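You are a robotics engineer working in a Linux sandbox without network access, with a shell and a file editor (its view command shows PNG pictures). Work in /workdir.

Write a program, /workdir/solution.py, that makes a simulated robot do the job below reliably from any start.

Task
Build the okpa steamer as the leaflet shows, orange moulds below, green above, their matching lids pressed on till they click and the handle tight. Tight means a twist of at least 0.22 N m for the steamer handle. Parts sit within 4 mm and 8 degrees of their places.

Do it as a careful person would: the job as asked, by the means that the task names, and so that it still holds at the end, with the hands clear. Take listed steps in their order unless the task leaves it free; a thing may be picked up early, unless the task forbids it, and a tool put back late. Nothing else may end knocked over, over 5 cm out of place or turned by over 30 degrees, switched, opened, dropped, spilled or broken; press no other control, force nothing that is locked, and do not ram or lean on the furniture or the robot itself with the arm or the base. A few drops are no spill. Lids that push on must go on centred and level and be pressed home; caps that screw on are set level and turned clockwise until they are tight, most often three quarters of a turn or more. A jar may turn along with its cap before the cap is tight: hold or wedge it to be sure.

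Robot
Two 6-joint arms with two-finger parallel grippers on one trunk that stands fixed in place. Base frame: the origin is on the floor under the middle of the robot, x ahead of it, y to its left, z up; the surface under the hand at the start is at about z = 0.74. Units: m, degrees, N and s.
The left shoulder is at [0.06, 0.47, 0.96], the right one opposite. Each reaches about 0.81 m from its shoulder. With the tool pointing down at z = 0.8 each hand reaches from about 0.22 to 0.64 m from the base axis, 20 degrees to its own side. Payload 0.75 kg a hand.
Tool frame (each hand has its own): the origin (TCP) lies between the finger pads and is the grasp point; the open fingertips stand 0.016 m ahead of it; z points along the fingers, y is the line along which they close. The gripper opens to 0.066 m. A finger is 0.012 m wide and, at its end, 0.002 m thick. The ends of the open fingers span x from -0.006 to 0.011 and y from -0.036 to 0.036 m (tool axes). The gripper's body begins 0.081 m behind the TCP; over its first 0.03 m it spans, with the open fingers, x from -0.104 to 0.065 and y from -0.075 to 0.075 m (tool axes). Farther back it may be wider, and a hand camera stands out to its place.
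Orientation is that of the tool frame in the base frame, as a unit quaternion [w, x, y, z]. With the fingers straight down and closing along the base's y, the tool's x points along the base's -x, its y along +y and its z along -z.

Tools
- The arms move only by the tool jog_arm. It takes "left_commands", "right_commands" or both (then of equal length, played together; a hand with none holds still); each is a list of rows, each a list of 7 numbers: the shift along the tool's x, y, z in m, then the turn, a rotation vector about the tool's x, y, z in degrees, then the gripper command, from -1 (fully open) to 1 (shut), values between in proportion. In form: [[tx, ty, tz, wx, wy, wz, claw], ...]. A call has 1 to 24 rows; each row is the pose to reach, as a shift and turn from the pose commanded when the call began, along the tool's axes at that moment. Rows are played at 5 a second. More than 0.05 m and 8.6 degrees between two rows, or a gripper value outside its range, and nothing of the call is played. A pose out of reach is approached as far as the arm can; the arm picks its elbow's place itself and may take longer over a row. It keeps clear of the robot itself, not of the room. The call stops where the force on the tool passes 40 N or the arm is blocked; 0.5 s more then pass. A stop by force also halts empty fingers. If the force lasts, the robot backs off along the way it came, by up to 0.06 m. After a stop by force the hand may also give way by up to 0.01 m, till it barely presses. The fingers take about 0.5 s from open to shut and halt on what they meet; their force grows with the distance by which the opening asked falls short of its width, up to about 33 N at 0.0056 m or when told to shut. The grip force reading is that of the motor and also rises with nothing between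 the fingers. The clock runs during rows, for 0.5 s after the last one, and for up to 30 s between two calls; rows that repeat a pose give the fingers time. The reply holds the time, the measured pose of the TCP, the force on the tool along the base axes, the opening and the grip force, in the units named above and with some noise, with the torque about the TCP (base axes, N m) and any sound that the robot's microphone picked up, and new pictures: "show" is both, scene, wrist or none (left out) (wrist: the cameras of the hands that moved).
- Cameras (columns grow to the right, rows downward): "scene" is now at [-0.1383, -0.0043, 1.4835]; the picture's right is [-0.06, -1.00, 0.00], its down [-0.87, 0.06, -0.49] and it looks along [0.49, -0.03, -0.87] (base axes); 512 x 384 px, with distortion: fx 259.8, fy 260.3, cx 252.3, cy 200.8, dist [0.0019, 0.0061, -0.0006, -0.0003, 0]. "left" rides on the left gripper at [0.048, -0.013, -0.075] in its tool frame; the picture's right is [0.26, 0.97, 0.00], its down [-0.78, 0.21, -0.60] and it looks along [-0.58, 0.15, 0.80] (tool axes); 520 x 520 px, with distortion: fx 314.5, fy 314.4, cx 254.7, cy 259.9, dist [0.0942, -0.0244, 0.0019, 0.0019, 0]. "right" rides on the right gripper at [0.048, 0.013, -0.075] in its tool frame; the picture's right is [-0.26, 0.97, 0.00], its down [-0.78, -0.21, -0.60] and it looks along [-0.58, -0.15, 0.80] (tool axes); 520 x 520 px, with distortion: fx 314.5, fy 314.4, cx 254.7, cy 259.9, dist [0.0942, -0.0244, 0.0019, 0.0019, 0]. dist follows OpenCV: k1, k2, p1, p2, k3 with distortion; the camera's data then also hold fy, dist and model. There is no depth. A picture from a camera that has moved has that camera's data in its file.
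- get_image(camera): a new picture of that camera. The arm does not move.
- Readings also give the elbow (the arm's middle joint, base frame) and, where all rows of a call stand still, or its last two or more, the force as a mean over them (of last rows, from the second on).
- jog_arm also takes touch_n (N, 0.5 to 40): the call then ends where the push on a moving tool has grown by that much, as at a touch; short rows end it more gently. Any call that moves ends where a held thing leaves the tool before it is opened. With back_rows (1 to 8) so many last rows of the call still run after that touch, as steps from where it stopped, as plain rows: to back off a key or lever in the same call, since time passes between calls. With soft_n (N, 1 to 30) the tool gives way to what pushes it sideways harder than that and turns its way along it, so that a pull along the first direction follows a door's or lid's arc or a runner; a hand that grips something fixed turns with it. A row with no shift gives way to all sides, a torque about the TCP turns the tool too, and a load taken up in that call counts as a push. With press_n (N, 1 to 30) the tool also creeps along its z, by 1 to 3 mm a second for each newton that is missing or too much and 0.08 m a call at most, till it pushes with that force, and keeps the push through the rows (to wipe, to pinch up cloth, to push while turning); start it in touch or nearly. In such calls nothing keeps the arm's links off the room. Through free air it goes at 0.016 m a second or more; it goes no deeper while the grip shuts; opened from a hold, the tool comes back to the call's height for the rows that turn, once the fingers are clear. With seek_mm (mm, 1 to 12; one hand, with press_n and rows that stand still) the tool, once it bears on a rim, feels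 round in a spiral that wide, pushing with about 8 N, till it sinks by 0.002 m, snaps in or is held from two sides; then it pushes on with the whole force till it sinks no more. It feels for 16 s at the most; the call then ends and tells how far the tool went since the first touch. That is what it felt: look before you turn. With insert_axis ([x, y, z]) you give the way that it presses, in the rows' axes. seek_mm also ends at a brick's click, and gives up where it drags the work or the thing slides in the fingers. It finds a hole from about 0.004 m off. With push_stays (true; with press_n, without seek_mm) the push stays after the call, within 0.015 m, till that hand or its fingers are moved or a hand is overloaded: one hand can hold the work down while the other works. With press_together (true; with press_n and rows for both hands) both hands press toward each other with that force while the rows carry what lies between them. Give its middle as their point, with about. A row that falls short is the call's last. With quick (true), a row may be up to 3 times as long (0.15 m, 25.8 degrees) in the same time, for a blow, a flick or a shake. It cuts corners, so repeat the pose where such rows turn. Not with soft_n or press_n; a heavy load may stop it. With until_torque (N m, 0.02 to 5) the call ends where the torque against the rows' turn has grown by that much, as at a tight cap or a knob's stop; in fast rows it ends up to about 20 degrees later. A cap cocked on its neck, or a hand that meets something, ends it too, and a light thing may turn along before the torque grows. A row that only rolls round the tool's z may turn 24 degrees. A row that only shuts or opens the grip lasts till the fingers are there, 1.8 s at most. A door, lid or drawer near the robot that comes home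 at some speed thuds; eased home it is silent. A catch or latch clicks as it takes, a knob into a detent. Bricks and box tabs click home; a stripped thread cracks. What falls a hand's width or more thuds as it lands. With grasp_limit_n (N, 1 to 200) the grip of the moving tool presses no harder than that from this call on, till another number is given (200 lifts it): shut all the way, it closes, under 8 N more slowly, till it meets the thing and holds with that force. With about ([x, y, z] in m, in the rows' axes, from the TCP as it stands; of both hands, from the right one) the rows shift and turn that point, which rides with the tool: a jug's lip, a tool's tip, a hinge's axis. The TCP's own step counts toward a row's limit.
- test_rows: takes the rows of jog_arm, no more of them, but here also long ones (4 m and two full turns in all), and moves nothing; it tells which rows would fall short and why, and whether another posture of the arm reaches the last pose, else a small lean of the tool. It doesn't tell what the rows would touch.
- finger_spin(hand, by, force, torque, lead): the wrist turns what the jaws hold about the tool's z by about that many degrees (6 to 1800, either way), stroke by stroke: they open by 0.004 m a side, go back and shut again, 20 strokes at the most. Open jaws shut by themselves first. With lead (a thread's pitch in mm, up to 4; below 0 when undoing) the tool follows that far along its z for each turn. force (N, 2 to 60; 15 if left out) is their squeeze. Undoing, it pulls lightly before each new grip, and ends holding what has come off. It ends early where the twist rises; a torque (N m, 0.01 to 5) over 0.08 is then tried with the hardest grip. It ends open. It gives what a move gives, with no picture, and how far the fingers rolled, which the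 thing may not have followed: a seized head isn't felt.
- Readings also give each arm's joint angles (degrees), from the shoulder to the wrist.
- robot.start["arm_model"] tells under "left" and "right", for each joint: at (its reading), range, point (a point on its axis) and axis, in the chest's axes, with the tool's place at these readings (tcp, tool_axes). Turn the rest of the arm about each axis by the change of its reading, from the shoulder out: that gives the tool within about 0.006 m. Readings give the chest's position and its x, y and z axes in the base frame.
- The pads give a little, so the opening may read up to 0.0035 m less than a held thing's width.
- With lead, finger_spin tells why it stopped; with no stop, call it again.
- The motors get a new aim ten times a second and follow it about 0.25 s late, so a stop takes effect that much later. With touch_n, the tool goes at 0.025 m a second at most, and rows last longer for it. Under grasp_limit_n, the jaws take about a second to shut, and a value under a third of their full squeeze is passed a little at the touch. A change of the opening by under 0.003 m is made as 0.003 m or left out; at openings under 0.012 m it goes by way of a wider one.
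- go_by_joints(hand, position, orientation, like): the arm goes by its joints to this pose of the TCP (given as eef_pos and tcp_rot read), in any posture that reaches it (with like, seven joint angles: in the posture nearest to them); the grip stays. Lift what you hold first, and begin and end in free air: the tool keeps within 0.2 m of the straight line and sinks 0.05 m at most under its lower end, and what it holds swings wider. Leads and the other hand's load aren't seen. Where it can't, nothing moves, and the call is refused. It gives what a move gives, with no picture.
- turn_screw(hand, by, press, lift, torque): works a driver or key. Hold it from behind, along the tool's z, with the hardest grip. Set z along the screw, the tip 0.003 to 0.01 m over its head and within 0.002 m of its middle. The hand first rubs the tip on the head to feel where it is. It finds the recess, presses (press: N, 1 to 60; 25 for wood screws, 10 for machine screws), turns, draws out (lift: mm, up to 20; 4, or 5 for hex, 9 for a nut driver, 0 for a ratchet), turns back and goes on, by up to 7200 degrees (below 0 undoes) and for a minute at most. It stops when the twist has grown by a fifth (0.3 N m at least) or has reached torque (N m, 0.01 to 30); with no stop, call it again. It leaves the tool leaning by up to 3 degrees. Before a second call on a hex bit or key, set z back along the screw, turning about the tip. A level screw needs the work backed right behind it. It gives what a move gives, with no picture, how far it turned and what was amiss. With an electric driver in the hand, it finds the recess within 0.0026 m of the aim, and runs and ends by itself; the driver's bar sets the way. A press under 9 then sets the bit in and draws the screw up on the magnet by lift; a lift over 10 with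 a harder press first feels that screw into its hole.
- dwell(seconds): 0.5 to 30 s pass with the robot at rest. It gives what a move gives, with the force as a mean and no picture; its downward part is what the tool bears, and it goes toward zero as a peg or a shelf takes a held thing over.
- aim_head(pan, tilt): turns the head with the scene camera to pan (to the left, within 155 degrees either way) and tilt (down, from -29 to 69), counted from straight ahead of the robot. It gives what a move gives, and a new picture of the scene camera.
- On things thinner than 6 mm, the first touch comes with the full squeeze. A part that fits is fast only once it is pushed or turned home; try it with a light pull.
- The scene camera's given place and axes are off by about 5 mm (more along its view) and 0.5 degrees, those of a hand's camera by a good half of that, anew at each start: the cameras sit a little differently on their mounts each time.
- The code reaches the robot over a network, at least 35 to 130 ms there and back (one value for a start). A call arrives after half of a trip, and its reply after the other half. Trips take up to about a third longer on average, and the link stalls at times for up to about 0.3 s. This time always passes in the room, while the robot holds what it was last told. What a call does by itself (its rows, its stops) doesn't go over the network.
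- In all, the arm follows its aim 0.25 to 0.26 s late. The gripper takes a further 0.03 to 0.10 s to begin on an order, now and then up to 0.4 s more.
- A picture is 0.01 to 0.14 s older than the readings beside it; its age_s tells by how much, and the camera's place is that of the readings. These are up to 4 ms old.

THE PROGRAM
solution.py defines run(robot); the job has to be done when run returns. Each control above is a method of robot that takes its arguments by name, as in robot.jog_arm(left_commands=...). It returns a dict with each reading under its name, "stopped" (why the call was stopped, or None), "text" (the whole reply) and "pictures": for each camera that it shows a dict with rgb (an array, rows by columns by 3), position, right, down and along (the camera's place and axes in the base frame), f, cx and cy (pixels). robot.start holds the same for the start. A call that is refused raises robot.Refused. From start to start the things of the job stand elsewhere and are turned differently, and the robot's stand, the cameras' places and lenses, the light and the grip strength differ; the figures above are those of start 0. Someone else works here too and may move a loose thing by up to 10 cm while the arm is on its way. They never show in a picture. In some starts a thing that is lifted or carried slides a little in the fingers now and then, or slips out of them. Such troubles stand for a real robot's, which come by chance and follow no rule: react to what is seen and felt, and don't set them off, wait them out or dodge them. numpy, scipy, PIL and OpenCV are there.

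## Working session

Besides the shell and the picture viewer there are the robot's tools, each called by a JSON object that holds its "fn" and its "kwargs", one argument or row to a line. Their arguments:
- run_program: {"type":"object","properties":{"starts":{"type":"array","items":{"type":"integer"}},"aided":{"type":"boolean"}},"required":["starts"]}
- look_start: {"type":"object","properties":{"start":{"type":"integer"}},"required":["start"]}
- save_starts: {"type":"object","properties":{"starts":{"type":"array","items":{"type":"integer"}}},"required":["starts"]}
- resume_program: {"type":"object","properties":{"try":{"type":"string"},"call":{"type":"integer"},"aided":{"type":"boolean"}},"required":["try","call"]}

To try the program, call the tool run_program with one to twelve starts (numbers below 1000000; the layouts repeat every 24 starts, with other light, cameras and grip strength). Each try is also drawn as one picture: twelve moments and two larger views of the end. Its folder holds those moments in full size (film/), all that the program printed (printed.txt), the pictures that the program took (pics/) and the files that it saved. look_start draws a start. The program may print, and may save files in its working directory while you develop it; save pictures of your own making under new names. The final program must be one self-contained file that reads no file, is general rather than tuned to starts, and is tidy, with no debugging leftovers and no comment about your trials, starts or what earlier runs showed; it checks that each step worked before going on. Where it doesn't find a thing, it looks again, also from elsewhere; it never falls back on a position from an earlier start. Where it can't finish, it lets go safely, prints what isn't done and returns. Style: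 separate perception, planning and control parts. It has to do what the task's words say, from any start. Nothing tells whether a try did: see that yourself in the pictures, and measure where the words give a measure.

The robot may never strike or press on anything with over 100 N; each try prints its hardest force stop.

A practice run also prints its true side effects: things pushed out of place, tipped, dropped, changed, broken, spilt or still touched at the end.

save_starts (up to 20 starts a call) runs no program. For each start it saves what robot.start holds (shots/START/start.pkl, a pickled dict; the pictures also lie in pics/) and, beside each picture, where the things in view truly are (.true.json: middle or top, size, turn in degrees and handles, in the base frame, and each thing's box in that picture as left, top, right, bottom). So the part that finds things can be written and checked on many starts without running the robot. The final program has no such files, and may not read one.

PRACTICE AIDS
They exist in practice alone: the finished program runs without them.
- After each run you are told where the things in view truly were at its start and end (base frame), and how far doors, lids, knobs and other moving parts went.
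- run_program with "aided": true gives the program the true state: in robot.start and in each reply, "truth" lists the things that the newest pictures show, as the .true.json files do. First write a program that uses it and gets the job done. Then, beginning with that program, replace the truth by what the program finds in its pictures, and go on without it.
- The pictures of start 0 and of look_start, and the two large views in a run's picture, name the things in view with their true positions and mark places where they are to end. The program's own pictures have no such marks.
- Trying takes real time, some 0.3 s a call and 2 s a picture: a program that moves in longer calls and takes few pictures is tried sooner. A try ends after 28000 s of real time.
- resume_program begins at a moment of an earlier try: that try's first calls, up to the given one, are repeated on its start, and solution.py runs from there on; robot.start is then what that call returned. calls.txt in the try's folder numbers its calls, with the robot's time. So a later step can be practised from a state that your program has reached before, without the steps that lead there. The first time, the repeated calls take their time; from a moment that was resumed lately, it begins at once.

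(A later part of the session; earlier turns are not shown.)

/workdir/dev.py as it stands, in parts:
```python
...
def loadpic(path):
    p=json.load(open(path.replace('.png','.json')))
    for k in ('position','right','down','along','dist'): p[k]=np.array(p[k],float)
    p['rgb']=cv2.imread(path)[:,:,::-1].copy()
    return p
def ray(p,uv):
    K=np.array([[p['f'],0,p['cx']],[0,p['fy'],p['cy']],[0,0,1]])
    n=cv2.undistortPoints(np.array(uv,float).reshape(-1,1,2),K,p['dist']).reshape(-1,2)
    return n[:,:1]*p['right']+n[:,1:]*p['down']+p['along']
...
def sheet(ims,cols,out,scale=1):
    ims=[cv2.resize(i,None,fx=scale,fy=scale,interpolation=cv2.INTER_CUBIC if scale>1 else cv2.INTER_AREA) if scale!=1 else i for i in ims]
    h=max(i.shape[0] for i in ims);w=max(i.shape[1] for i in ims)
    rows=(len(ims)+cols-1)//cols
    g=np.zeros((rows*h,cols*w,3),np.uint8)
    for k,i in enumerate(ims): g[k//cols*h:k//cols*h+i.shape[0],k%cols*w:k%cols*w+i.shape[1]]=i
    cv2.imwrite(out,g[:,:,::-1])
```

View /workdir/tmp/a.png

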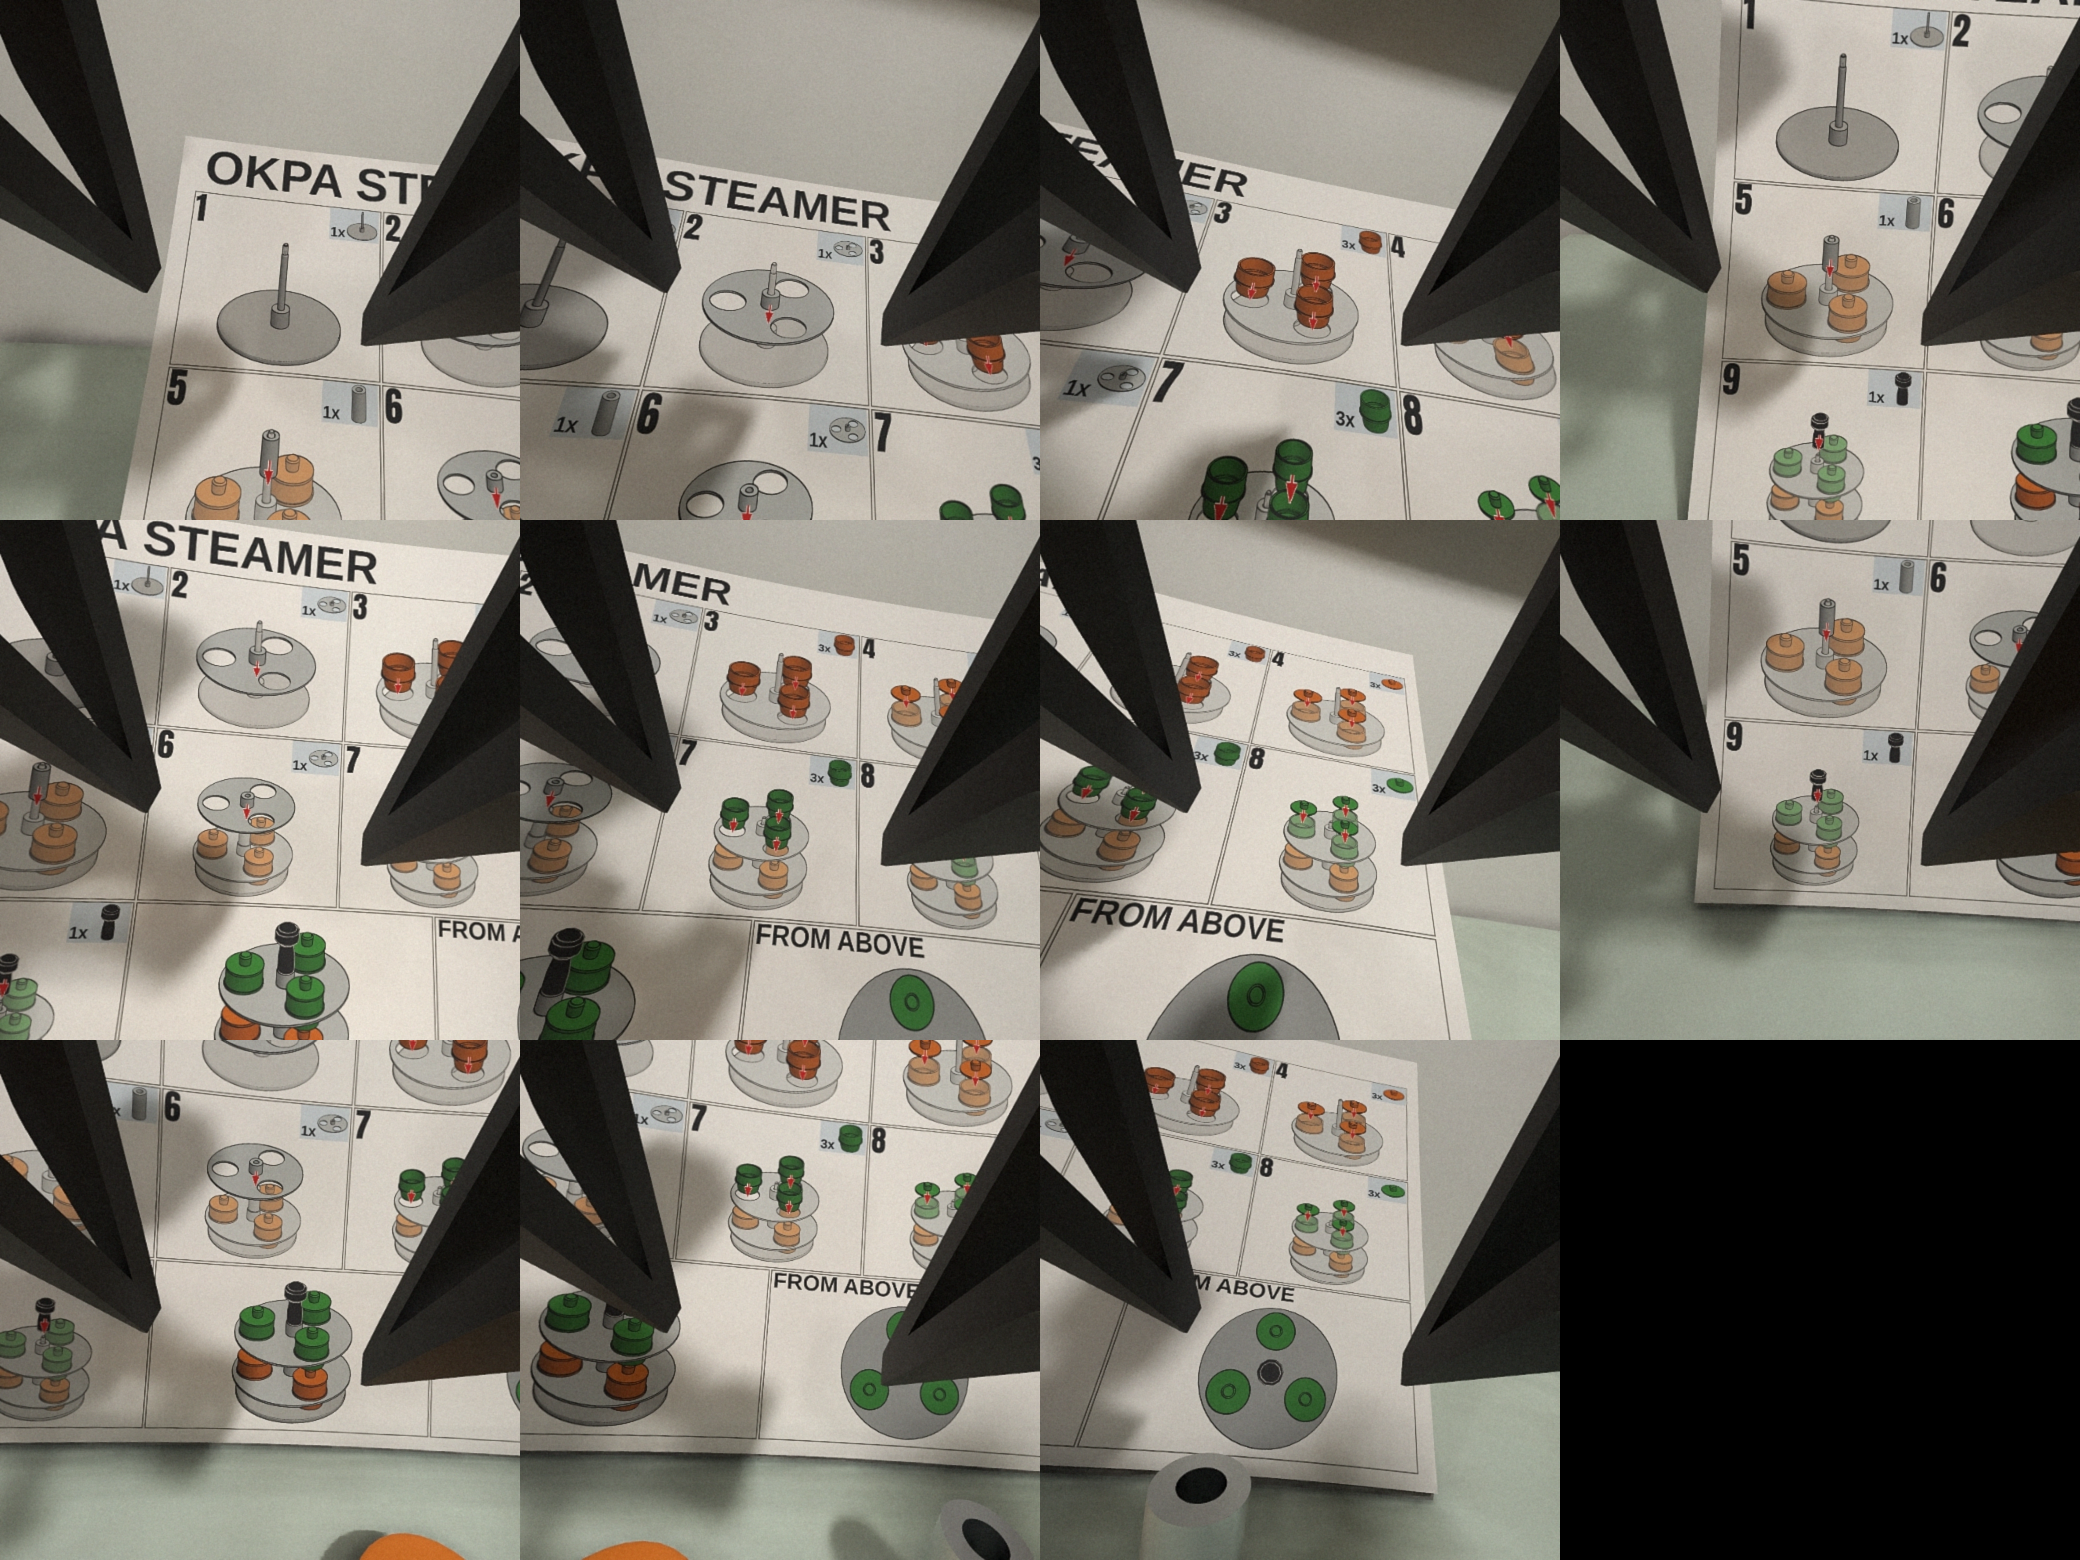

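View /workdir/tmp/b.png

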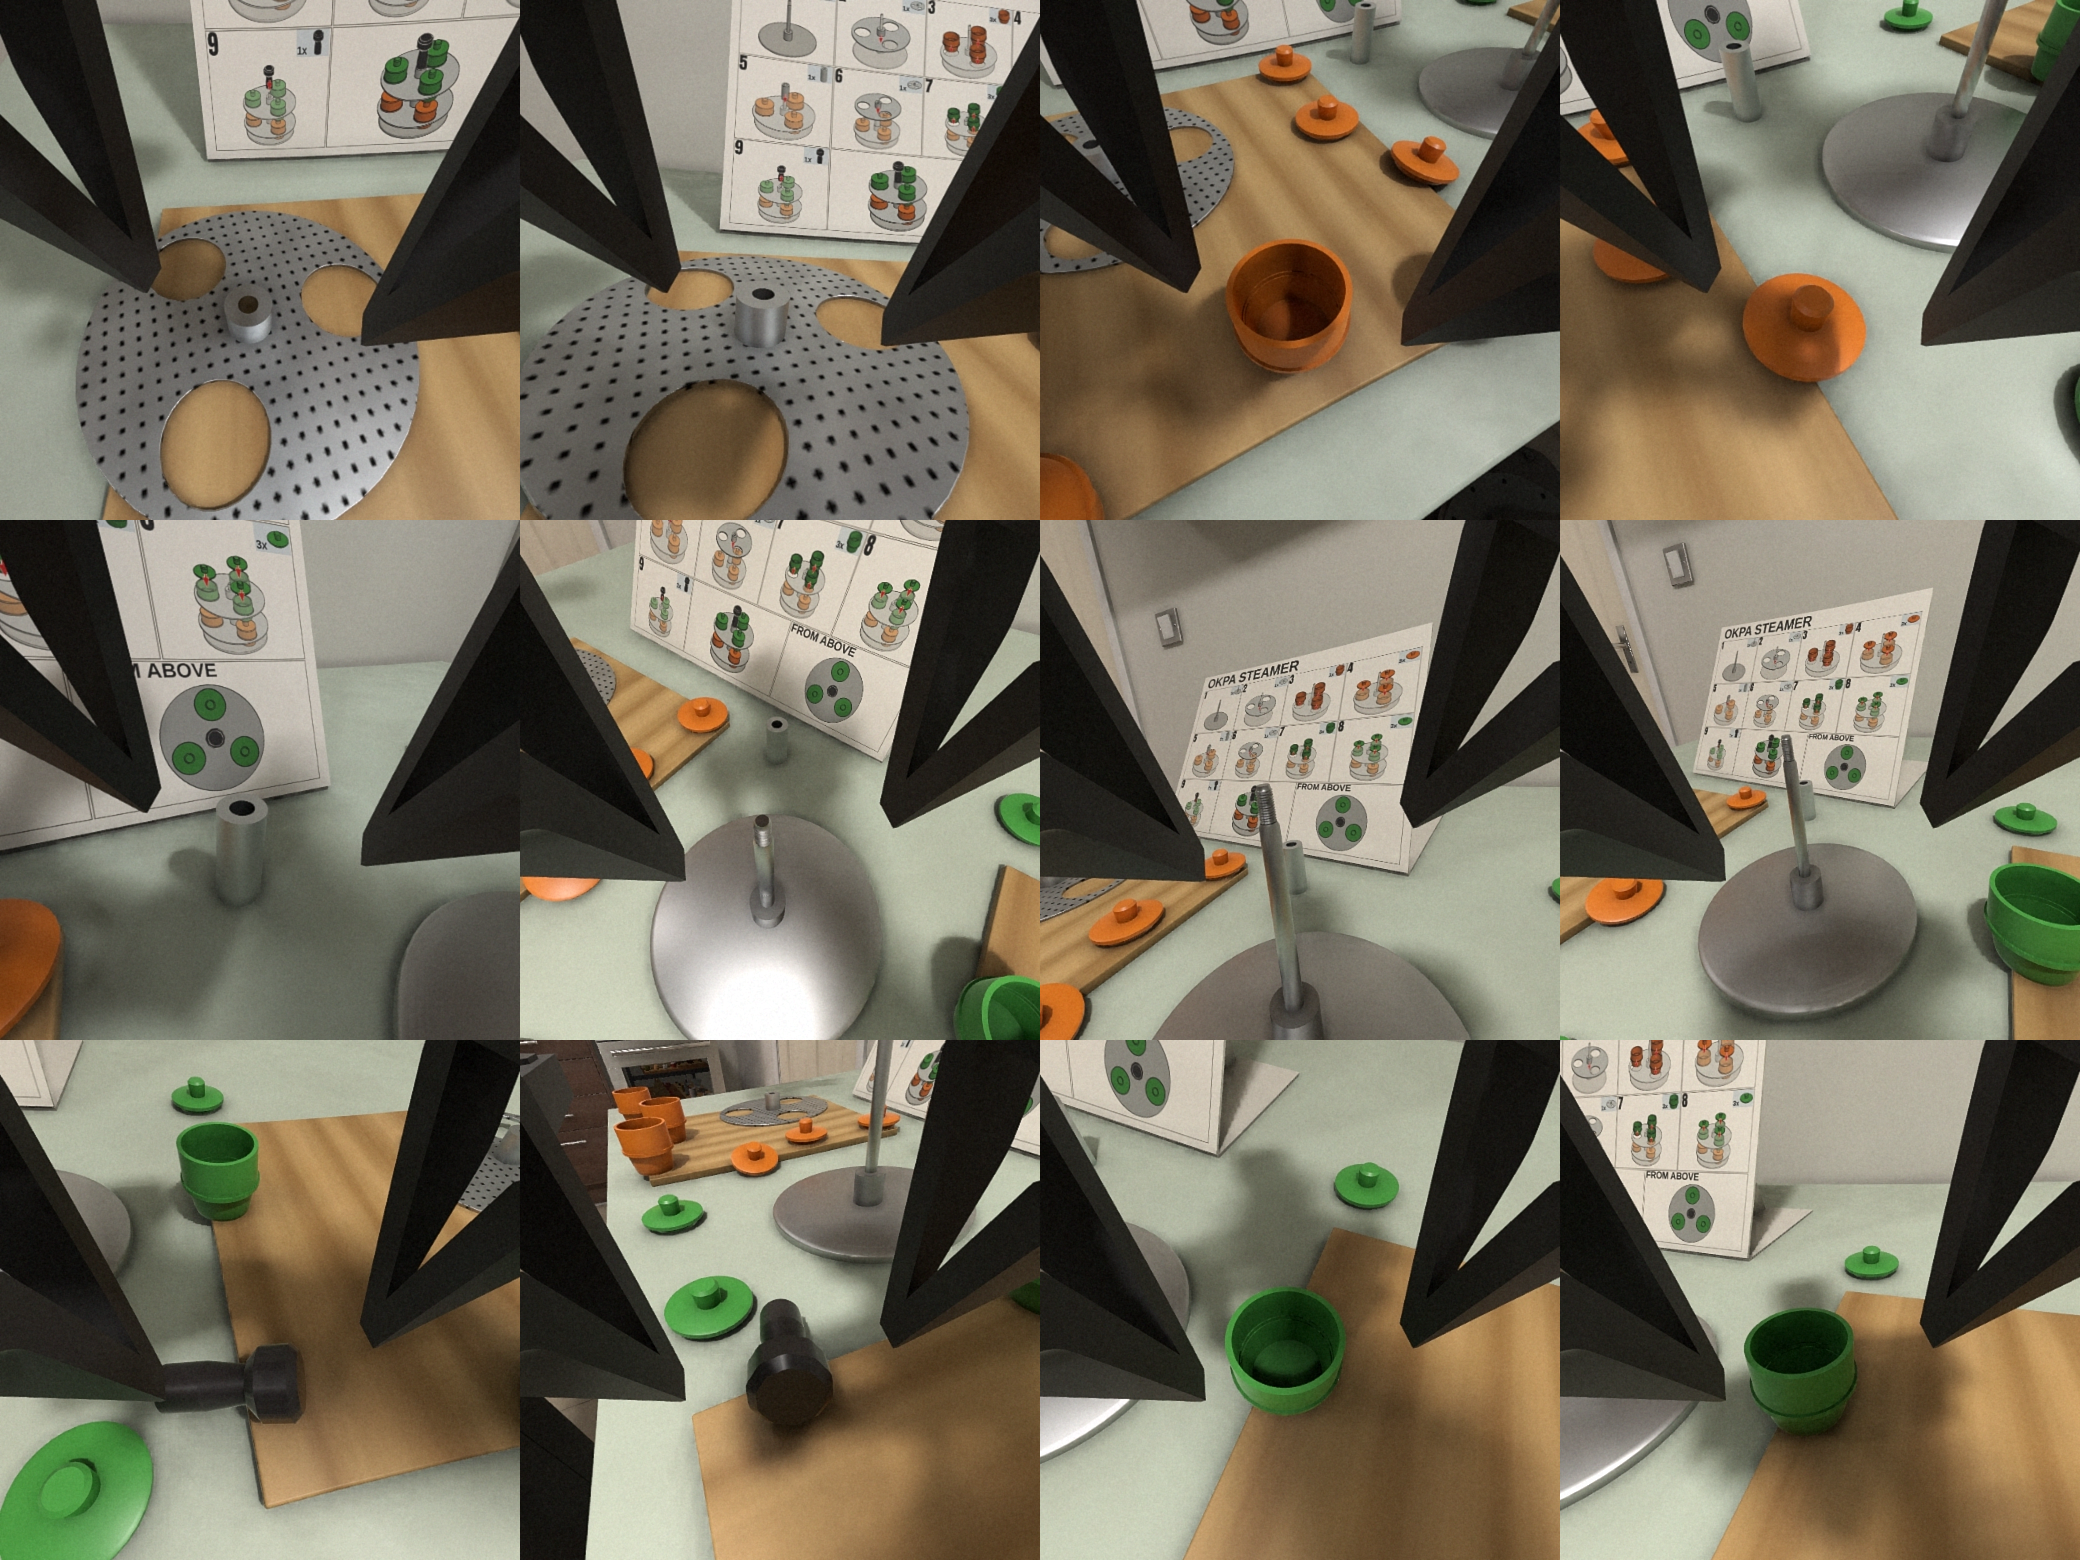

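```bash
cd /workdir; mkdir -p src
cat > src/kin.py <<'EOF'
import numpy as np
from scipy.spatial.transform import Rotation as Rot
def R_of(q): return Rot.from_quat([q[1],q[2],q[3],q[0]]).as_matrix()
def q_of(R):
    x,y,z,w=Rot.from_matrix(R).as_quat(); return [float(w),float(x),float(y),float(z)]
def rz(a):
    c,s=np.cos(a),np.sin(a); return np.array([[c,-s,0],[s,c,0],[0,0,1.]])
def ry(a):
    c,s=np.cos(a),np.sin(a); return np.array([[c,0,s],[0,1.,0],[-s,0,c]])
def rx(a):
    c,s=np.cos(a),np.sin(a); return np.array([[1.,0,0],[0,c,-s],[0,s,c]])
DOWN=np.diag([-1.,1,-1])
SH={'left':np.array([.06,.47,.96]),'right':np.array([.06,-.47,.96])}
L1=np.hypot(.3,.06);A1=np.arctan2(.06,.3);L2=.3;L3=.2
def fk(h,q):
    R=rz(q[0])@ry(q[1]); e=SH[h]+R@[.06,0,.3]
    R=R@ry(q[2]); w=e+R@[0,0,L2]
    R=R@rz(q[3])@ry(q[4])@rz(q[5])
    return w+L3*R[:,2],R
def ik(h,p,R):
    v=p-L3*R[:,2]-SH[h]; d=np.linalg.norm(v)
    c=(d*d-L1*L1-L2*L2)/(2*L1*L2)
    if abs(c)>1: return None
    b=np.arccos(c); q0=np.arctan2(v[1],v[0])
    q1=np.arctan2(np.hypot(v[0],v[1]),v[2])-np.arctan2(L2*np.sin(b),L1+L2*np.cos(b))-A1
    q2=b+A1
    M=(rz(q0)@ry(q1+q2)).T@R
    q4=np.arccos(np.clip(M[2,2],-1,1)); q3=np.arctan2(M[1,2],M[0,2]); q5=np.arctan2(M[2,1],-M[2,0])
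    return np.array([q0,q1,q2,q3,q4,q5])
def joints(h,r):
    a=np.radians(r[h+'_joint angles'])[[0,1,3,4,5,6]]
    return a*([-1,1,1,-1,1,-1] if h=='left' else 1)
def lean(yaw,pitch): return rz(np.radians(yaw))@ry(-np.radians(pitch))@DOWN
EOF
python3 -c "
import sys;sys.path.insert(0,'src')
from kin import *
import pickle
for i in (0,5,22):
  s=pickle.load(open(f'shots/{i}/start.pkl','rb'))
  for h in SH:
    q=joints(h,s);p,R=fk(h,q)
    print(h,np.degrees(q),p-s[h+'_eef_pos'],np.degrees(Rot.from_matrix(R@R_of(s[h+'_tcp_rot']).T).as_rotvec()),np.degrees(ik(h,np.array(s[h+'_eef_pos']),R_of(s[h+'_tcp_rot']))-q).round(2))
"
cat src/kin.py > solution.py; cat >> solution.py <<'EOF'
import pickle
def run(robot):
    log=[]
    h='right'
    for p0,R0 in ((np.array([.47,-.03,.98]),lean(48,45)),(np.array([.36,-.3,.88]),lean(30,0))):
        r=robot.go_by_joints(hand=h,position=list(p0),orientation=q_of(R0))
        p,R=p0.copy(),R0.copy()
        def rec(tag,r):
            r={k:v for k,v in r.items() if k!='pictures'}
            log.append((tag,p.copy(),R.copy(),r))
        rec('go',r)
        def step(d,n=1,hold=0,**kw):
            nonlocal p
            rows=[list(R.T@np.array(d)*min(1,(k+1)/n))+[0,0,0,-1] for k in range(n+hold)]
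            r=robot.jog_arm(right_commands=rows,**kw); p=p+d; rec('step',r)
        step([0,0,0]); step([0,0,0],1,5)
        for ax in range(3):
            for sg,n in ((1,8),(-1,16),(1,8)):
                for k in range(n):
                    d=np.zeros(3);d[ax]=sg*.002; step(d)
        for d in ([0,0,.04],[0,0,-.04],[.03,0,0],[-.03,0,0],[0,.03,0],[0,-.03,0]):
            step(np.array(d),3); step([0,0,0]); r=robot.dwell(seconds=2); rec('dwell',r)
        print(r['text'])
    pickle.dump(log,open('exp1.pkl','wb'))
EOF
```

```text
left [-60.4  16.2  68.   -0.1  97.1 -60.1] [ 0.0001829  -0.00021152 -0.00038269] [-0.0658686   0.15828272  0.0344518 ] [-0.08 -0.07  0.03  0.17  0.02 -0.03]
right [36.5 17.7 80.8  0.  82.7 36.2] [ 0.00010914  0.00044897 -0.0001425 ] [-0.02326909  0.05017169  0.07070089] [-0.03 -0.11  0.14 -0.01 -0.08  0.04]
left [-51.5  14.9  76.8  -0.   89.6 -51.3] [ 0.00026323 -0.00067595 -0.00016354] [-0.01588912  0.0097213  -0.08520989] [ 0.02 -0.14  0.17  0.02 -0.02 -0.06]
right [51.  11.8 83.8  0.  85.5 50.7] [4.48133637e-04 3.67597947e-04 5.24411659e-05] [ 0.06336791  0.00680251 -0.04420705] [ 0.04 -0.08  0.12 -0.05  0.   -0.  ]
left [-10.3  -4.8  94.6  -0.   91.4 -10.2] [ 3.69977874e-04 -2.93400236e-04  5.95871044e-05] [-0.01664119  0.0351731  -0.09976296] [ 0.03 -0.1   0.12  0.02 -0.05 -0.07]
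right [64.6 38.3 53.4  0.1 89.6 64.1] [-8.70981526e-05  7.27640424e-04 -1.92136201e-06] [0.13169619 0.08089574 0.03825981] [ 0.01 -0.09  0.16 -0.13  0.01  0.05]
```

{"fn": "run_program", "kwargs": {
  "starts": [24]
}}

```text
start 24: the program ran to its end; ended at 206 s after 234 calls; force stops 0; side effects: none; picture: runs/007_start24/film.png
truly, at the start (base frame, m): steamer foot middle [0.456, -0.049, 0.815], turned -93.0 degrees; steamer tier middle [0.504, 0.328, 0.761], turned -169.0 degrees; orange mould middle [0.285, 0.379, 0.773], turned -35.0 degrees; orange mould middle [0.318, 0.26, 0.773], turned -177.0 degrees; orange mould middle [0.285, 0.151, 0.773], turned 104.0 degrees; steamer tier middle [0.49, -0.473, 0.761], turned -4.0 degrees; green mould middle [0.336, -0.443, 0.773], turned -91.0 degrees; green mould middle [0.279, -0.354, 0.773], turned 153.0 degrees; green mould middle [0.474, -0.206, 0.773], turned -160.0 degrees; spacer tube middle [0.596, 0.038, 0.765], turned 160.0 degrees; orange lid middle [0.59, 0.137, 0.761], turned -173.0 degrees; orange lid middle [0.484, 0.145, 0.761], turned -92.0 degrees; orange lid middle [0.398, 0.104, 0.758], turned -21.0 degrees; green lid middle [0.293, -0.122, 0.752], turned -126.0 degrees; green lid middle [0.288, 0.02, 0.752], turned 66.0 degrees; green lid middle [0.661, -0.206, 0.752], turned -21.0 degrees
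truly, at the end (base frame, m): steamer foot middle [0.456, -0.049, 0.815], turned -93.0 degrees; steamer tier middle [0.504, 0.328, 0.761], turned -169.0 degrees; orange mould middle [0.285, 0.379, 0.773], turned -35.0 degrees; orange mould middle [0.318, 0.26, 0.773], turned -177.0 degrees; orange mould middle [0.285, 0.151, 0.773], turned 104.0 degrees; steamer tier middle [0.49, -0.473, 0.761], turned -4.0 degrees; green mould middle [0.336, -0.443, 0.773], turned -91.0 degrees; green mould middle [0.279, -0.354, 0.773], turned 153.0 degrees; green mould middle [0.474, -0.206, 0.773], turned -160.0 degrees; spacer tube middle [0.596, 0.038, 0.765], turned 160.0 degrees; orange lid middle [0.59, 0.137, 0.761], turned -173.0 degrees; orange lid middle [0.484, 0.145, 0.761], turned -92.0 degrees; orange lid middle [0.398, 0.104, 0.758], turned -21.0 degrees; green lid middle [0.293, -0.122, 0.752], turned -126.0 degrees; green lid middle [0.288, 0.02, 0.752], turned 66.0 degrees; green lid middle [0.661, -0.206, 0.752], turned -21.0 degrees
time_s: 103.1
left_eef_pos: [0.3273, 0.1331, 1.046]
left_tcp_rot: [-0.006, 0.003, 1.0, 0.008]
left_ft_force: [-0.2, -0.3, -0.4]
left_mean force: [0.1, -0.14, 0.03]
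left_ft_torque: [0.01, 0.04, -0.02]
left_grip_width: 0.0661
left_grip_force: 0.1
left_joint angles: [51.6, 14.8, 0.0, 73.1, 0.0, 93.3, 51.2]
left_elbow: [0.1439, 0.3648, 1.235]
right_eef_pos: [0.4669, -0.0297, 0.9578]
right_tcp_rot: [0.33, -0.379, 0.851, 0.149]
right_ft_force: [7.1, 8.2, -1.4]
right_mean force: [7.28, 9.38, -1.09]
right_ft_torque: [-0.08, 0.1, -0.02]
right_grip_width: 0.0661
right_grip_force: 0.2
right_joint angles: [47.0, 25.3, 0.0, 84.3, 1.8, 28.0, -2.3]
right_elbow: [0.1839, -0.337, 1.2058]
chest position: [0.0, 0.0001, 0.9599]
chest axes: [[1.0, 0.0, 0.0], [0.0, 1.0, 0.0], [0.0, 0.0, 1.0]]
head pan, tilt: [-4.6, 53.9]
time_s: 205.6
left_eef_pos: [0.3272, 0.1331, 1.0462]
left_tcp_rot: [-0.006, 0.003, 1.0, 0.008]
left_ft_force: [-0.2, 0.0, 0.1]
left_mean force: [0.1, 0.08, 0.14]
left_ft_torque: [0.02, 0.0, -0.02]
left_grip_width: 0.0661
left_grip_force: 0.0
left_joint angles: [51.6, 14.8, 0.0, 73.1, 0.0, 93.3, 51.2]
left_elbow: [0.1431, 0.3649, 1.2349]
right_eef_pos: [0.3571, -0.2993, 0.8713]
right_tcp_rot: [-0.013, -0.259, 0.966, -0.003]
right_ft_force: [5.8, 4.4, -1.9]
right_mean force: [6.3, 4.77, -1.98]
right_ft_torque: [-0.07, 0.08, -0.09]
right_grip_width: 0.0661
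right_grip_force: 0.0
right_joint angles: [29.9, 8.9, 0.0, 117.1, -0.1, 55.5, -0.1]
right_elbow: [0.151, -0.4179, 1.247]
chest position: [0.0, 0.0001, 0.9599]
chest axes: [[1.0, 0.0, 0.0], [0.0, 1.0, 0.0], [0.0, 0.0, 1.0]]
head pan, tilt: [-4.6, 53.9]
```

```bash
cd /workdir; python3 -c "import matplotlib; print(matplotlib.__version__)"; ls runs/007_start24; python3 -c "
import sys;sys.path.insert(0,'src')
from kin import *
import pickle
np.set_printoptions(precision=1,suppress=True,linewidth=200)
L=pickle.load(open('runs/007_start24/exp1.pkl','rb'))
h='right'
for k,(tag,p,R,r) in enumerate(L[:117]):
    if 3<k<99 and k%2: continue
    qc=ik(h,p,R);pm=np.array(r[h+'_eef_pos']);qm=joints(h,r)
    print(k,tag,(p-L[0][1])*1000,(pm-L[0][1])*1000,'dq',np.degrees(qm-qc).round(1),'F',r[h+'_ft_force'])
"
```

```text
calls.txt
exp1.pkl
film
film.png
pics
printed.txt
solution.py
0 go [0. 0. 0.] [-4.1  1.5 -7.2] dq [ 0.4  0.6  0.  -0.1  0.5  0.5] F [0.3, 1.5, 3.9]
1 step [0. 0. 0.] [-4.1  1.5 -7.5] dq [ 0.4  0.7  0.  -0.1  0.5  0.4] F [-0.9, 0.0, 3.5]
2 step [0. 0. 0.] [-3.9  1.2 -8.1] dq [ 0.4  0.7  0.  -0.1  0.5  0.4] F [-0.1, 1.5, 3.2]
3 step [2. 0. 0.] [-2.9  0.3 -9.8] dq [ 0.4  0.6  0.4 -0.2  0.3  0.4] F [-3.8, -1.6, 1.2]
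4 step [4. 0. 0.] [ -1.6  -0.8 -12.4] dq [ 0.3  0.5  0.9 -0.2  0.2  0.4] F [-7.1, -6.1, -0.8]
6 step [8. 0. 0.] [  1.7  -1.4 -13.4] dq [ 0.4  0.5  1.1 -0.2  0.1  0.4] F [-8.0, -7.1, -1.4]
8 step [12.  0.  0.] [  6.   -1.7 -12.9] dq [ 0.3  0.5  1.1 -0.1  0.2  0.3] F [-8.1, -7.2, -1.1]
10 step [16.  0.  0.] [  8.9  -1.7 -13.7] dq [ 0.4  0.4  1.3 -0.2  0.1  0.5] F [-8.2, -7.1, -1.3]
12 step [12.  0.  0.] [  9.4  -1.9 -13.6] dq [ 0.   0.9  0.4  0.   0.5 -0.1] F [-1.5, -2.0, 0.4]
14 step [8. 0. 0.] [  9.4  -2.5 -15.2] dq [-0.3  1.5 -0.2  0.1  0.6 -0.3] F [5.9, 4.6, 1.6]
16 step [4. 0. 0.] [  6.1  -3.7 -21.9] dq [-0.5  2.  -0.   0.1  0.5 -0.2] F [8.8, 6.6, 0.4]
18 step [0. 0. 0.] [  2.   -3.1 -23.7] dq [-0.3  2.3 -0.1 -0.1  0.5 -0.1] F [9.7, 7.7, -0.3]
20 step [-4.  0.  0.] [ -1.7  -3.1 -22.7] dq [-0.4  2.2 -0.2 -0.   0.5 -0.2] F [9.4, 8.5, -0.8]
22 step [-8.  0.  0.] [ -6.5  -3.  -23.4] dq [-0.3  2.3 -0.1 -0.1  0.4  0. ] F [10.6, 8.7, -0.4]
24 step [-12.   0.   0.] [ -8.9  -2.8 -22.8] dq [-0.4  2.4 -0.4  0.1  0.6 -0.2] F [8.6, 8.6, -0.8]
26 step [-16.   0.   0.] [-13.7  -2.4 -22.6] dq [-0.3  2.4 -0.4 -0.1  0.7 -0. ] F [9.0, 8.8, -0.8]
28 step [-12.   0.   0.] [-14.1  -2.2 -22.4] dq [ 0.1  1.9  0.4 -0.4  0.4  0.7] F [-0.4, -0.3, -2.5]
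30 step [-8.  0.  0.] [-14.   -0.4 -19.3] dq [ 0.4  1.3  0.7 -0.3  0.4  0.4] F [-5.1, -2.8, -3.1]
32 step [-4.  0.  0.] [ -9.3  -0.8 -14.1] dq [ 0.3  0.8  0.7 -0.1  0.3  0.3] F [-5.6, -5.1, -0.8]
34 step [0. 0. 0.] [ -5.4  -1.3 -12.7] dq [ 0.3  0.6  0.8 -0.1  0.3  0.2] F [-7.8, -7.6, -1.2]
36 step [0. 4. 0.] [ -2.7   0.7 -13.2] dq [-0.1  0.6  0.9  0.1  0.2 -0.3] F [-7.2, -8.1, -1.1]
38 step [0. 8. 0.] [ -0.5   2.2 -14.1] dq [-0.4  0.7  0.9  0.1  0.1 -0.2] F [-6.4, -8.1, -1.9]
40 step [ 0. 12.  0.] [ -0.1   6.6 -13.3] dq [-0.3  0.7  0.7 -0.   0.4 -0.1] F [-6.9, -9.0, -0.3]
42 step [ 0. 16.  0.] [  0.3  10.3 -12.9] dq [-0.4  0.7  0.6  0.1  0.4 -0.2] F [-7.0, -7.8, -0.6]
44 step [ 0. 12.  0.] [  0.   10.8 -13.1] dq [-0.   1.3 -0.3 -0.2  0.6  0.4] F [3.2, 4.3, 1.5]
46 step [0. 8. 0.] [ -2.7   9.  -19.1] dq [ 0.3  1.9 -0.2 -0.1  0.6  0.3] F [6.2, 8.4, -1.0]
48 step [0. 4. 0.] [ -3.5   5.8 -23.3] dq [ 0.4  2.2 -0.2 -0.1  0.7  0.4] F [7.4, 9.1, -1.4]
50 step [0. 0. 0.] [ -3.    1.8 -23. ] dq [ 0.4  2.3 -0.2 -0.2  0.6  0.3] F [8.1, 9.8, -2.0]
52 step [ 0. -4.  0.] [ -3.6  -2.5 -22.7] dq [ 0.4  2.1 -0.  -0.2  0.5  0.5] F [8.5, 9.8, -1.3]
54 step [ 0. -8.  0.] [ -3.9  -6.5 -23.5] dq [ 0.4  2.1  0.1 -0.2  0.4  0.4] F [8.1, 10.2, -0.9]
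56 step [  0. -12.   0.] [ -4.1 -10.1 -22.5] dq [ 0.4  2.1 -0.  -0.3  0.5  0.6] F [7.1, 9.9, -0.6]
58 step [  0. -16.   0.] [ -4.7 -13.6 -22. ] dq [ 0.6  2.1 -0.1 -0.5  0.6  0.8] F [8.1, 8.7, -0.5]
60 step [  0. -12.   0.] [ -4.4 -13.9 -21.8] dq [ 0.2  1.6  0.8 -0.1  0.2  0. ] F [1.3, 0.7, -2.9]
62 step [ 0. -8.  0.] [ -2.1 -12.9 -17.9] dq [-0.1  1.   1.   0.   0.2 -0.1] F [-3.9, -5.9, -1.6]
64 step [ 0. -4.  0.] [ -1.  -10.2 -13.2] dq [-0.4  0.5  1.2 -0.   0.1 -0.1] F [-6.4, -8.8, -1.5]
66 step [0. 0. 0.] [ -0.6  -5.7 -12.6] dq [-0.3  0.6  0.8 -0.1  0.3 -0.1] F [-6.6, -8.6, -0.8]
68 step [0. 0. 4.] [ -0.2  -5.1 -10.2] dq [-0.3  0.8  0.7 -0.1  0.3 -0. ] F [-6.8, -8.2, -1.7]
70 step [0. 0. 8.] [-0.4 -4.9 -8.7] dq [-0.3  1.   0.7 -0.1  0.3 -0.1] F [-4.1, -6.0, -2.1]
72 step [ 0.  0. 12.] [-0.6 -4.8 -7.8] dq [-0.3  1.2  0.8  0.1  0.2 -0.1] F [-4.4, -5.4, -2.9]
74 step [ 0.  0. 16.] [-0.9 -4.5 -6. ] dq [-0.2  1.4  0.9  0.1  0.2 -0.1] F [-2.5, -2.8, -4.0]
76 step [ 0.  0. 12.] [ 0.  -3.9 -4.8] dq [-0.2  1.2  0.3 -0.   0.5  0. ] F [2.0, 0.1, -0.1]
78 step [0. 0. 8.] [ 1.1 -3.  -4.2] dq [-0.2  1.  -0.  -0.2  0.5  0. ] F [3.7, 2.6, 2.9]
80 step [0. 0. 4.] [ 1.  -2.8 -5.5] dq [-0.2  0.9 -0.  -0.1  0.4  0.1] F [0.8, 1.3, 2.2]
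82 step [0. 0. 0.] [ 1.2 -2.4 -7.7] dq [-0.2  0.8 -0.1 -0.2  0.4  0.2] F [0.5, 0.6, 3.8]
84 step [ 0.  0. -4.] [  1.5  -2.1 -11.7] dq [-0.2  0.8 -0.3 -0.2  0.5  0.3] F [0.9, 0.7, 3.8]
86 step [ 0.  0. -8.] [  1.   -2.3 -15.5] dq [-0.2  0.8 -0.2 -0.1  0.7  0.3] F [1.5, 1.5, 4.2]
88 step [  0.   0. -12.] [  0.4  -2.8 -19.2] dq [-0.2  0.6 -0.1 -0.2  0.6  0.4] F [0.3, -0.1, 3.4]
90 step [  0.   0. -16.] [  0.4  -2.9 -22.6] dq [-0.2  0.6 -0.1 -0.2  0.6  0.5] F [0.4, 2.1, 2.9]
92 step [  0.   0. -12.] [ -0.2  -3.4 -23.8] dq [-0.2  0.8  0.4 -0.2  0.1  0.4] F [-0.1, -0.6, 0.9]
94 step [ 0.  0. -8.] [ -1.4  -4.4 -25.5] dq [-0.2  1.1  0.8 -0.   0.2  0.2] F [-3.2, -3.9, -2.6]
96 step [ 0.  0. -4.] [ -1.7  -4.5 -24.1] dq [-0.1  1.3  0.8 -0.1  0.2  0.2] F [-3.8, -4.7, -2.1]
98 step [0. 0. 0.] [ -1.9  -4.6 -23.7] dq [-0.1  1.6  1.  -0.1  0.1  0.1] F [-2.1, -2.8, -4.0]
99 step [ 0.  0. 40.] [-1.  -3.4 12.2] dq [-0.1  1.9  0.9 -0.1  0.3  0. ] F [1.3, 0.4, -5.4]
100 step [ 0.  0. 40.] [-1.1 -3.4 12.5] dq [-0.1  1.9  0.9 -0.1  0.3  0.1] F [0.5, 0.3, -5.4]
101 dwell [ 0.  0. 40.] [-1.3 -3.  13.8] dq [-0.1  1.9  0.8 -0.1  0.3  0.1] F [1.5, 0.6, -3.2]
102 step [0. 0. 0.] [ 0.4 -2.4 -6.9] dq [-0.1  0.7 -0.2 -0.4  0.7  0.6] F [0.4, 1.1, 2.5]
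103 step [0. 0. 0.] [ 0.4 -2.3 -7.2] dq [-0.1  0.7 -0.1 -0.4  0.5  0.6] F [0.6, 0.7, 4.0]
104 dwell [0. 0. 0.] [-0.1 -1.7 -7.8] dq [-0.1  0.7 -0.1 -0.4  0.5  0.6] F [0.2, 0.2, 2.7]
105 step [30.  0.  0.] [ 24.1  -1.  -14.8] dq [ 0.4  0.6  1.1 -0.4  0.1  0.7] F [-9.2, -6.4, -0.7]
106 step [30.  0.  0.] [ 24.3  -0.8 -14.8] dq [ 0.4  0.7  1.  -0.4  0.1  0.7] F [-8.2, -7.4, -0.9]
107 dwell [30.  0.  0.] [ 24.8  -0.7 -14.4] dq [ 0.4  0.7  0.9 -0.3  0.1  0.7] F [-7.8, -7.0, -1.1]
108 step [0. 0. 0.] [  1.1  -2.2 -23.8] dq [-0.2  2.3 -0.1 -0.1  0.5  0. ] F [10.4, 7.9, -1.0]
109 step [0. 0. 0.] [  0.8  -2.6 -23.4] dq [-0.2  2.1  0.  -0.2  0.4  0. ] F [8.5, 8.0, -1.2]
110 dwell [0. 0. 0.] [  0.4  -2.9 -23. ] dq [-0.2  2.1  0.1 -0.2  0.4  0. ] F [7.4, 7.3, 0.1]
111 step [ 0. 30.  0.] [ -1.2  24.7 -14.1] dq [-0.3  0.7  0.9  0.   0.2 -0. ] F [-7.1, -9.0, -0.2]
112 step [ 0. 30.  0.] [ -1.   25.  -13.8] dq [-0.3  0.7  0.8 -0.1  0.3 -0. ] F [-7.2, -9.5, -0.8]
113 dwell [ 0. 30.  0.] [ -0.9  25.5 -13.7] dq [-0.2  0.7  0.7 -0.1  0.3 -0. ] F [-6.1, -8.2, -0.9]
114 step [0. 0. 0.] [ -2.7   0.9 -22. ] dq [ 0.3  2.2 -0.2 -0.3  0.7  0.4] F [8.1, 10.0, -0.9]
115 step [0. 0. 0.] [ -3.1   0.6 -22.4] dq [ 0.3  2.1  0.  -0.2  0.5  0.3] F [8.0, 10.5, -1.1]
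116 dwell [0. 0. 0.] [ -3.1   0.3 -22.2] dq [ 0.3  2.   0.1 -0.2  0.5  0.3] F [7.1, 8.2, -1.4]Traceback (most recent call last):
  File "<string>", line 1, in <module>
    import matplotlib; print(matplotlib.__version__)
    ^^^^^^^^^^^^^^^^^
ModuleNotFoundError: No module named 'matplotlib'
```

```bash
cd /workdir; python3 -c "
import json,glob,pickle
import numpy as np
SH={'left':np.array([.06,.47]),'right':np.array([.06,-.47])}
for i in range(24):
    seen={}
    for c in ['scene','left','right']:
        for t in json.load(open(f'shots/{i}/pics/000_{c}.true.json'))['things']:
            seen[(t['name'],tuple(t['centre']))]=t
    T=list(seen.values())
    d=lambda t:[round(float(np.linalg.norm(np.array(t['centre'][:2])-SH[h])),2) for h in SH]
    f=[t for t in T if t['name']=='steamer foot'][0]
    o=[d(t) for t in T if t['name'].startswith('orange')];g=[d(t) for t in T if t['name'].startswith('green')]
    print(i,'foot yaw',f['yaw'],d(f),'tiers',[(t['yaw'],min(d(t))) for t in T if t['name']=='steamer tier'],'orange maxL',max(x[0] for x in o),'green maxR',max(x[1] for x in g),'best',max(min(x) for x in o+g),'min',min(min(x) for x in o+g),'sp',[d(t) for t in T if t['name']=='spacer tube'])
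"
```

```text
0 foot yaw -93.0 [0.65, 0.58] tiers [(-169.0, 0.47), (-4.0, 0.43)] orange maxL 0.63 green maxR 0.66 best 0.66 min 0.24 sp [[0.69, 0.74]]
1 foot yaw -79.0 [0.59, 0.73] tiers [(-77.0, 0.49), (132.0, 0.58)] orange maxL 0.62 green maxR 0.69 best 0.62 min 0.3 sp [[0.69, 0.9]]
2 foot yaw -90.0 [0.65, 0.66] tiers [(-87.0, 0.52), (-25.0, 0.56)] orange maxL 0.64 green maxR 0.73 best 0.73 min 0.31 sp [[0.48, 0.63]]
3 foot yaw -5.0 [0.6, 0.71] tiers [(73.0, 0.45), (-88.0, 0.51)] orange maxL 0.58 green maxR 0.66 best 0.66 min 0.24 sp [[0.47, 0.89]]
4 foot yaw -102.0 [0.64, 0.73] tiers [(0.0, 0.5), (-24.0, 0.56)] orange maxL 0.64 green maxR 0.63 best 0.64 min 0.3 sp [[0.33, 0.87]]
5 foot yaw 96.0 [0.62, 0.66] tiers [(180.0, 0.49), (-54.0, 0.62)] orange maxL 0.63 green maxR 0.59 best 0.63 min 0.27 sp [[0.35, 1.01]]
6 foot yaw -80.0 [0.64, 0.61] tiers [(-77.0, 0.44), (-89.0, 0.4)] orange maxL 0.62 green maxR 0.69 best 0.69 min 0.23 sp [[0.46, 0.59]]
7 foot yaw -90.0 [0.64, 0.65] tiers [(-90.0, 0.5), (110.0, 0.55)] orange maxL 0.82 green maxR 0.67 best 0.73 min 0.25 sp [[0.41, 1.05]]
8 foot yaw -88.0 [0.57, 0.76] tiers [(11.0, 0.35), (133.0, 0.55)] orange maxL 0.63 green maxR 0.74 best 0.74 min 0.3 sp [[0.49, 1.01]]
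9 foot yaw -90.0 [0.65, 0.66] tiers [(-152.0, 0.5), (-101.0, 0.55)] orange maxL 0.72 green maxR 0.67 best 0.72 min 0.31 sp [[0.35, 0.72]]
10 foot yaw -92.0 [0.62, 0.68] tiers [(-125.0, 0.44), (178.0, 0.51)] orange maxL 0.58 green maxR 0.61 best 0.61 min 0.26 sp [[0.48, 0.57]]
11 foot yaw -69.0 [0.67, 0.7] tiers [(-177.0, 0.53), (160.0, 0.57)] orange maxL 0.59 green maxR 0.71 best 0.71 min 0.25 sp [[0.68, 0.91]]
12 foot yaw -86.0 [0.57, 0.66] tiers [(-177.0, 0.48), (23.0, 0.48)] orange maxL 0.55 green maxR 0.73 best 0.73 min 0.27 sp [[0.65, 0.81]]
13 foot yaw -77.0 [0.63, 0.65] tiers [(-90.0, 0.5), (101.0, 0.55)] orange maxL 0.62 green maxR 0.73 best 0.73 min 0.31 sp [[0.46, 0.64]]
14 foot yaw -90.0 [0.64, 0.68] tiers [(58.0, 0.49), (64.0, 0.57)] orange maxL 0.65 green maxR 0.71 best 0.71 min 0.27 sp [[0.29, 0.81]]
15 foot yaw -69.0 [0.7, 0.65] tiers [(-149.0, 0.51), (-90.0, 0.5)] orange maxL 0.64 green maxR 0.69 best 0.69 min 0.25 sp [[0.5, 0.56]]
16 foot yaw -138.0 [0.67, 0.62] tiers [(119.0, 0.43), (160.0, 0.52)] orange maxL 0.63 green maxR 0.7 best 0.7 min 0.23 sp [[0.46, 0.69]]
17 foot yaw -84.0 [0.77, 0.57] tiers [(-12.0, 0.57), (-176.0, 0.58)] orange maxL 0.69 green maxR 0.71 best 0.71 min 0.33 sp [[0.32, 0.77]]
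18 foot yaw 12.0 [0.63, 0.75] tiers [(-89.0, 0.5), (-106.0, 0.54)] orange maxL 0.63 green maxR 0.65 best 0.65 min 0.25 sp [[0.5, 0.89]]
19 foot yaw -92.0 [0.66, 0.67] tiers [(-93.0, 0.51), (-90.0, 0.51)] orange maxL 0.68 green maxR 0.66 best 0.68 min 0.26 sp [[0.39, 0.89]]
20 foot yaw -90.0 [0.61, 0.63] tiers [(-158.0, 0.46), (89.0, 0.38)] orange maxL 0.57 green maxR 0.73 best 0.73 min 0.31 sp [[0.69, 0.79]]
21 foot yaw -81.0 [0.67, 0.64] tiers [(-87.0, 0.51), (0.0, 0.56)] orange maxL 0.66 green maxR 0.58 best 0.66 min 0.27 sp [[0.29, 0.81]]
22 foot yaw -90.0 [0.54, 0.73] tiers [(139.0, 0.45), (168.0, 0.57)] orange maxL 0.62 green maxR 0.71 best 0.68 min 0.26 sp [[0.22, 1.06]]
23 foot yaw -88.0 [0.63, 0.67] tiers [(-88.0, 0.51), (-99.0, 0.52)] orange maxL 0.64 green maxR 0.73 best 0.73 min 0.25 sp [[0.39, 0.86]]
```

```bash
cd /workdir
python3 -c "
from dev import *
L=lambda n:loadpic(f'runs/006_start24/pics/{n}.png')['rgb'][::-1,::-1]
def c(n,x,y,w): 
    return cv2.resize(L(n)[max(0,y-w):y+w,max(0,x-w):x+w],(480,480),interpolation=cv2.INTER_CUBIC)
g=lambda i:(255*(i/255.)**0.55).astype(np.uint8)
sheet([c('049_right',220,130,60),c('056_right',242,330,75),c('052_right',130,90,60),c('044_right',228,300,45),g(c('049_right',230,345,85)),c('052_right',152,175,40),c('031_left',242,315,45),c('046_right',248,330,105)],4,'tmp/a.png')
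"
```

```text
(no output)
```

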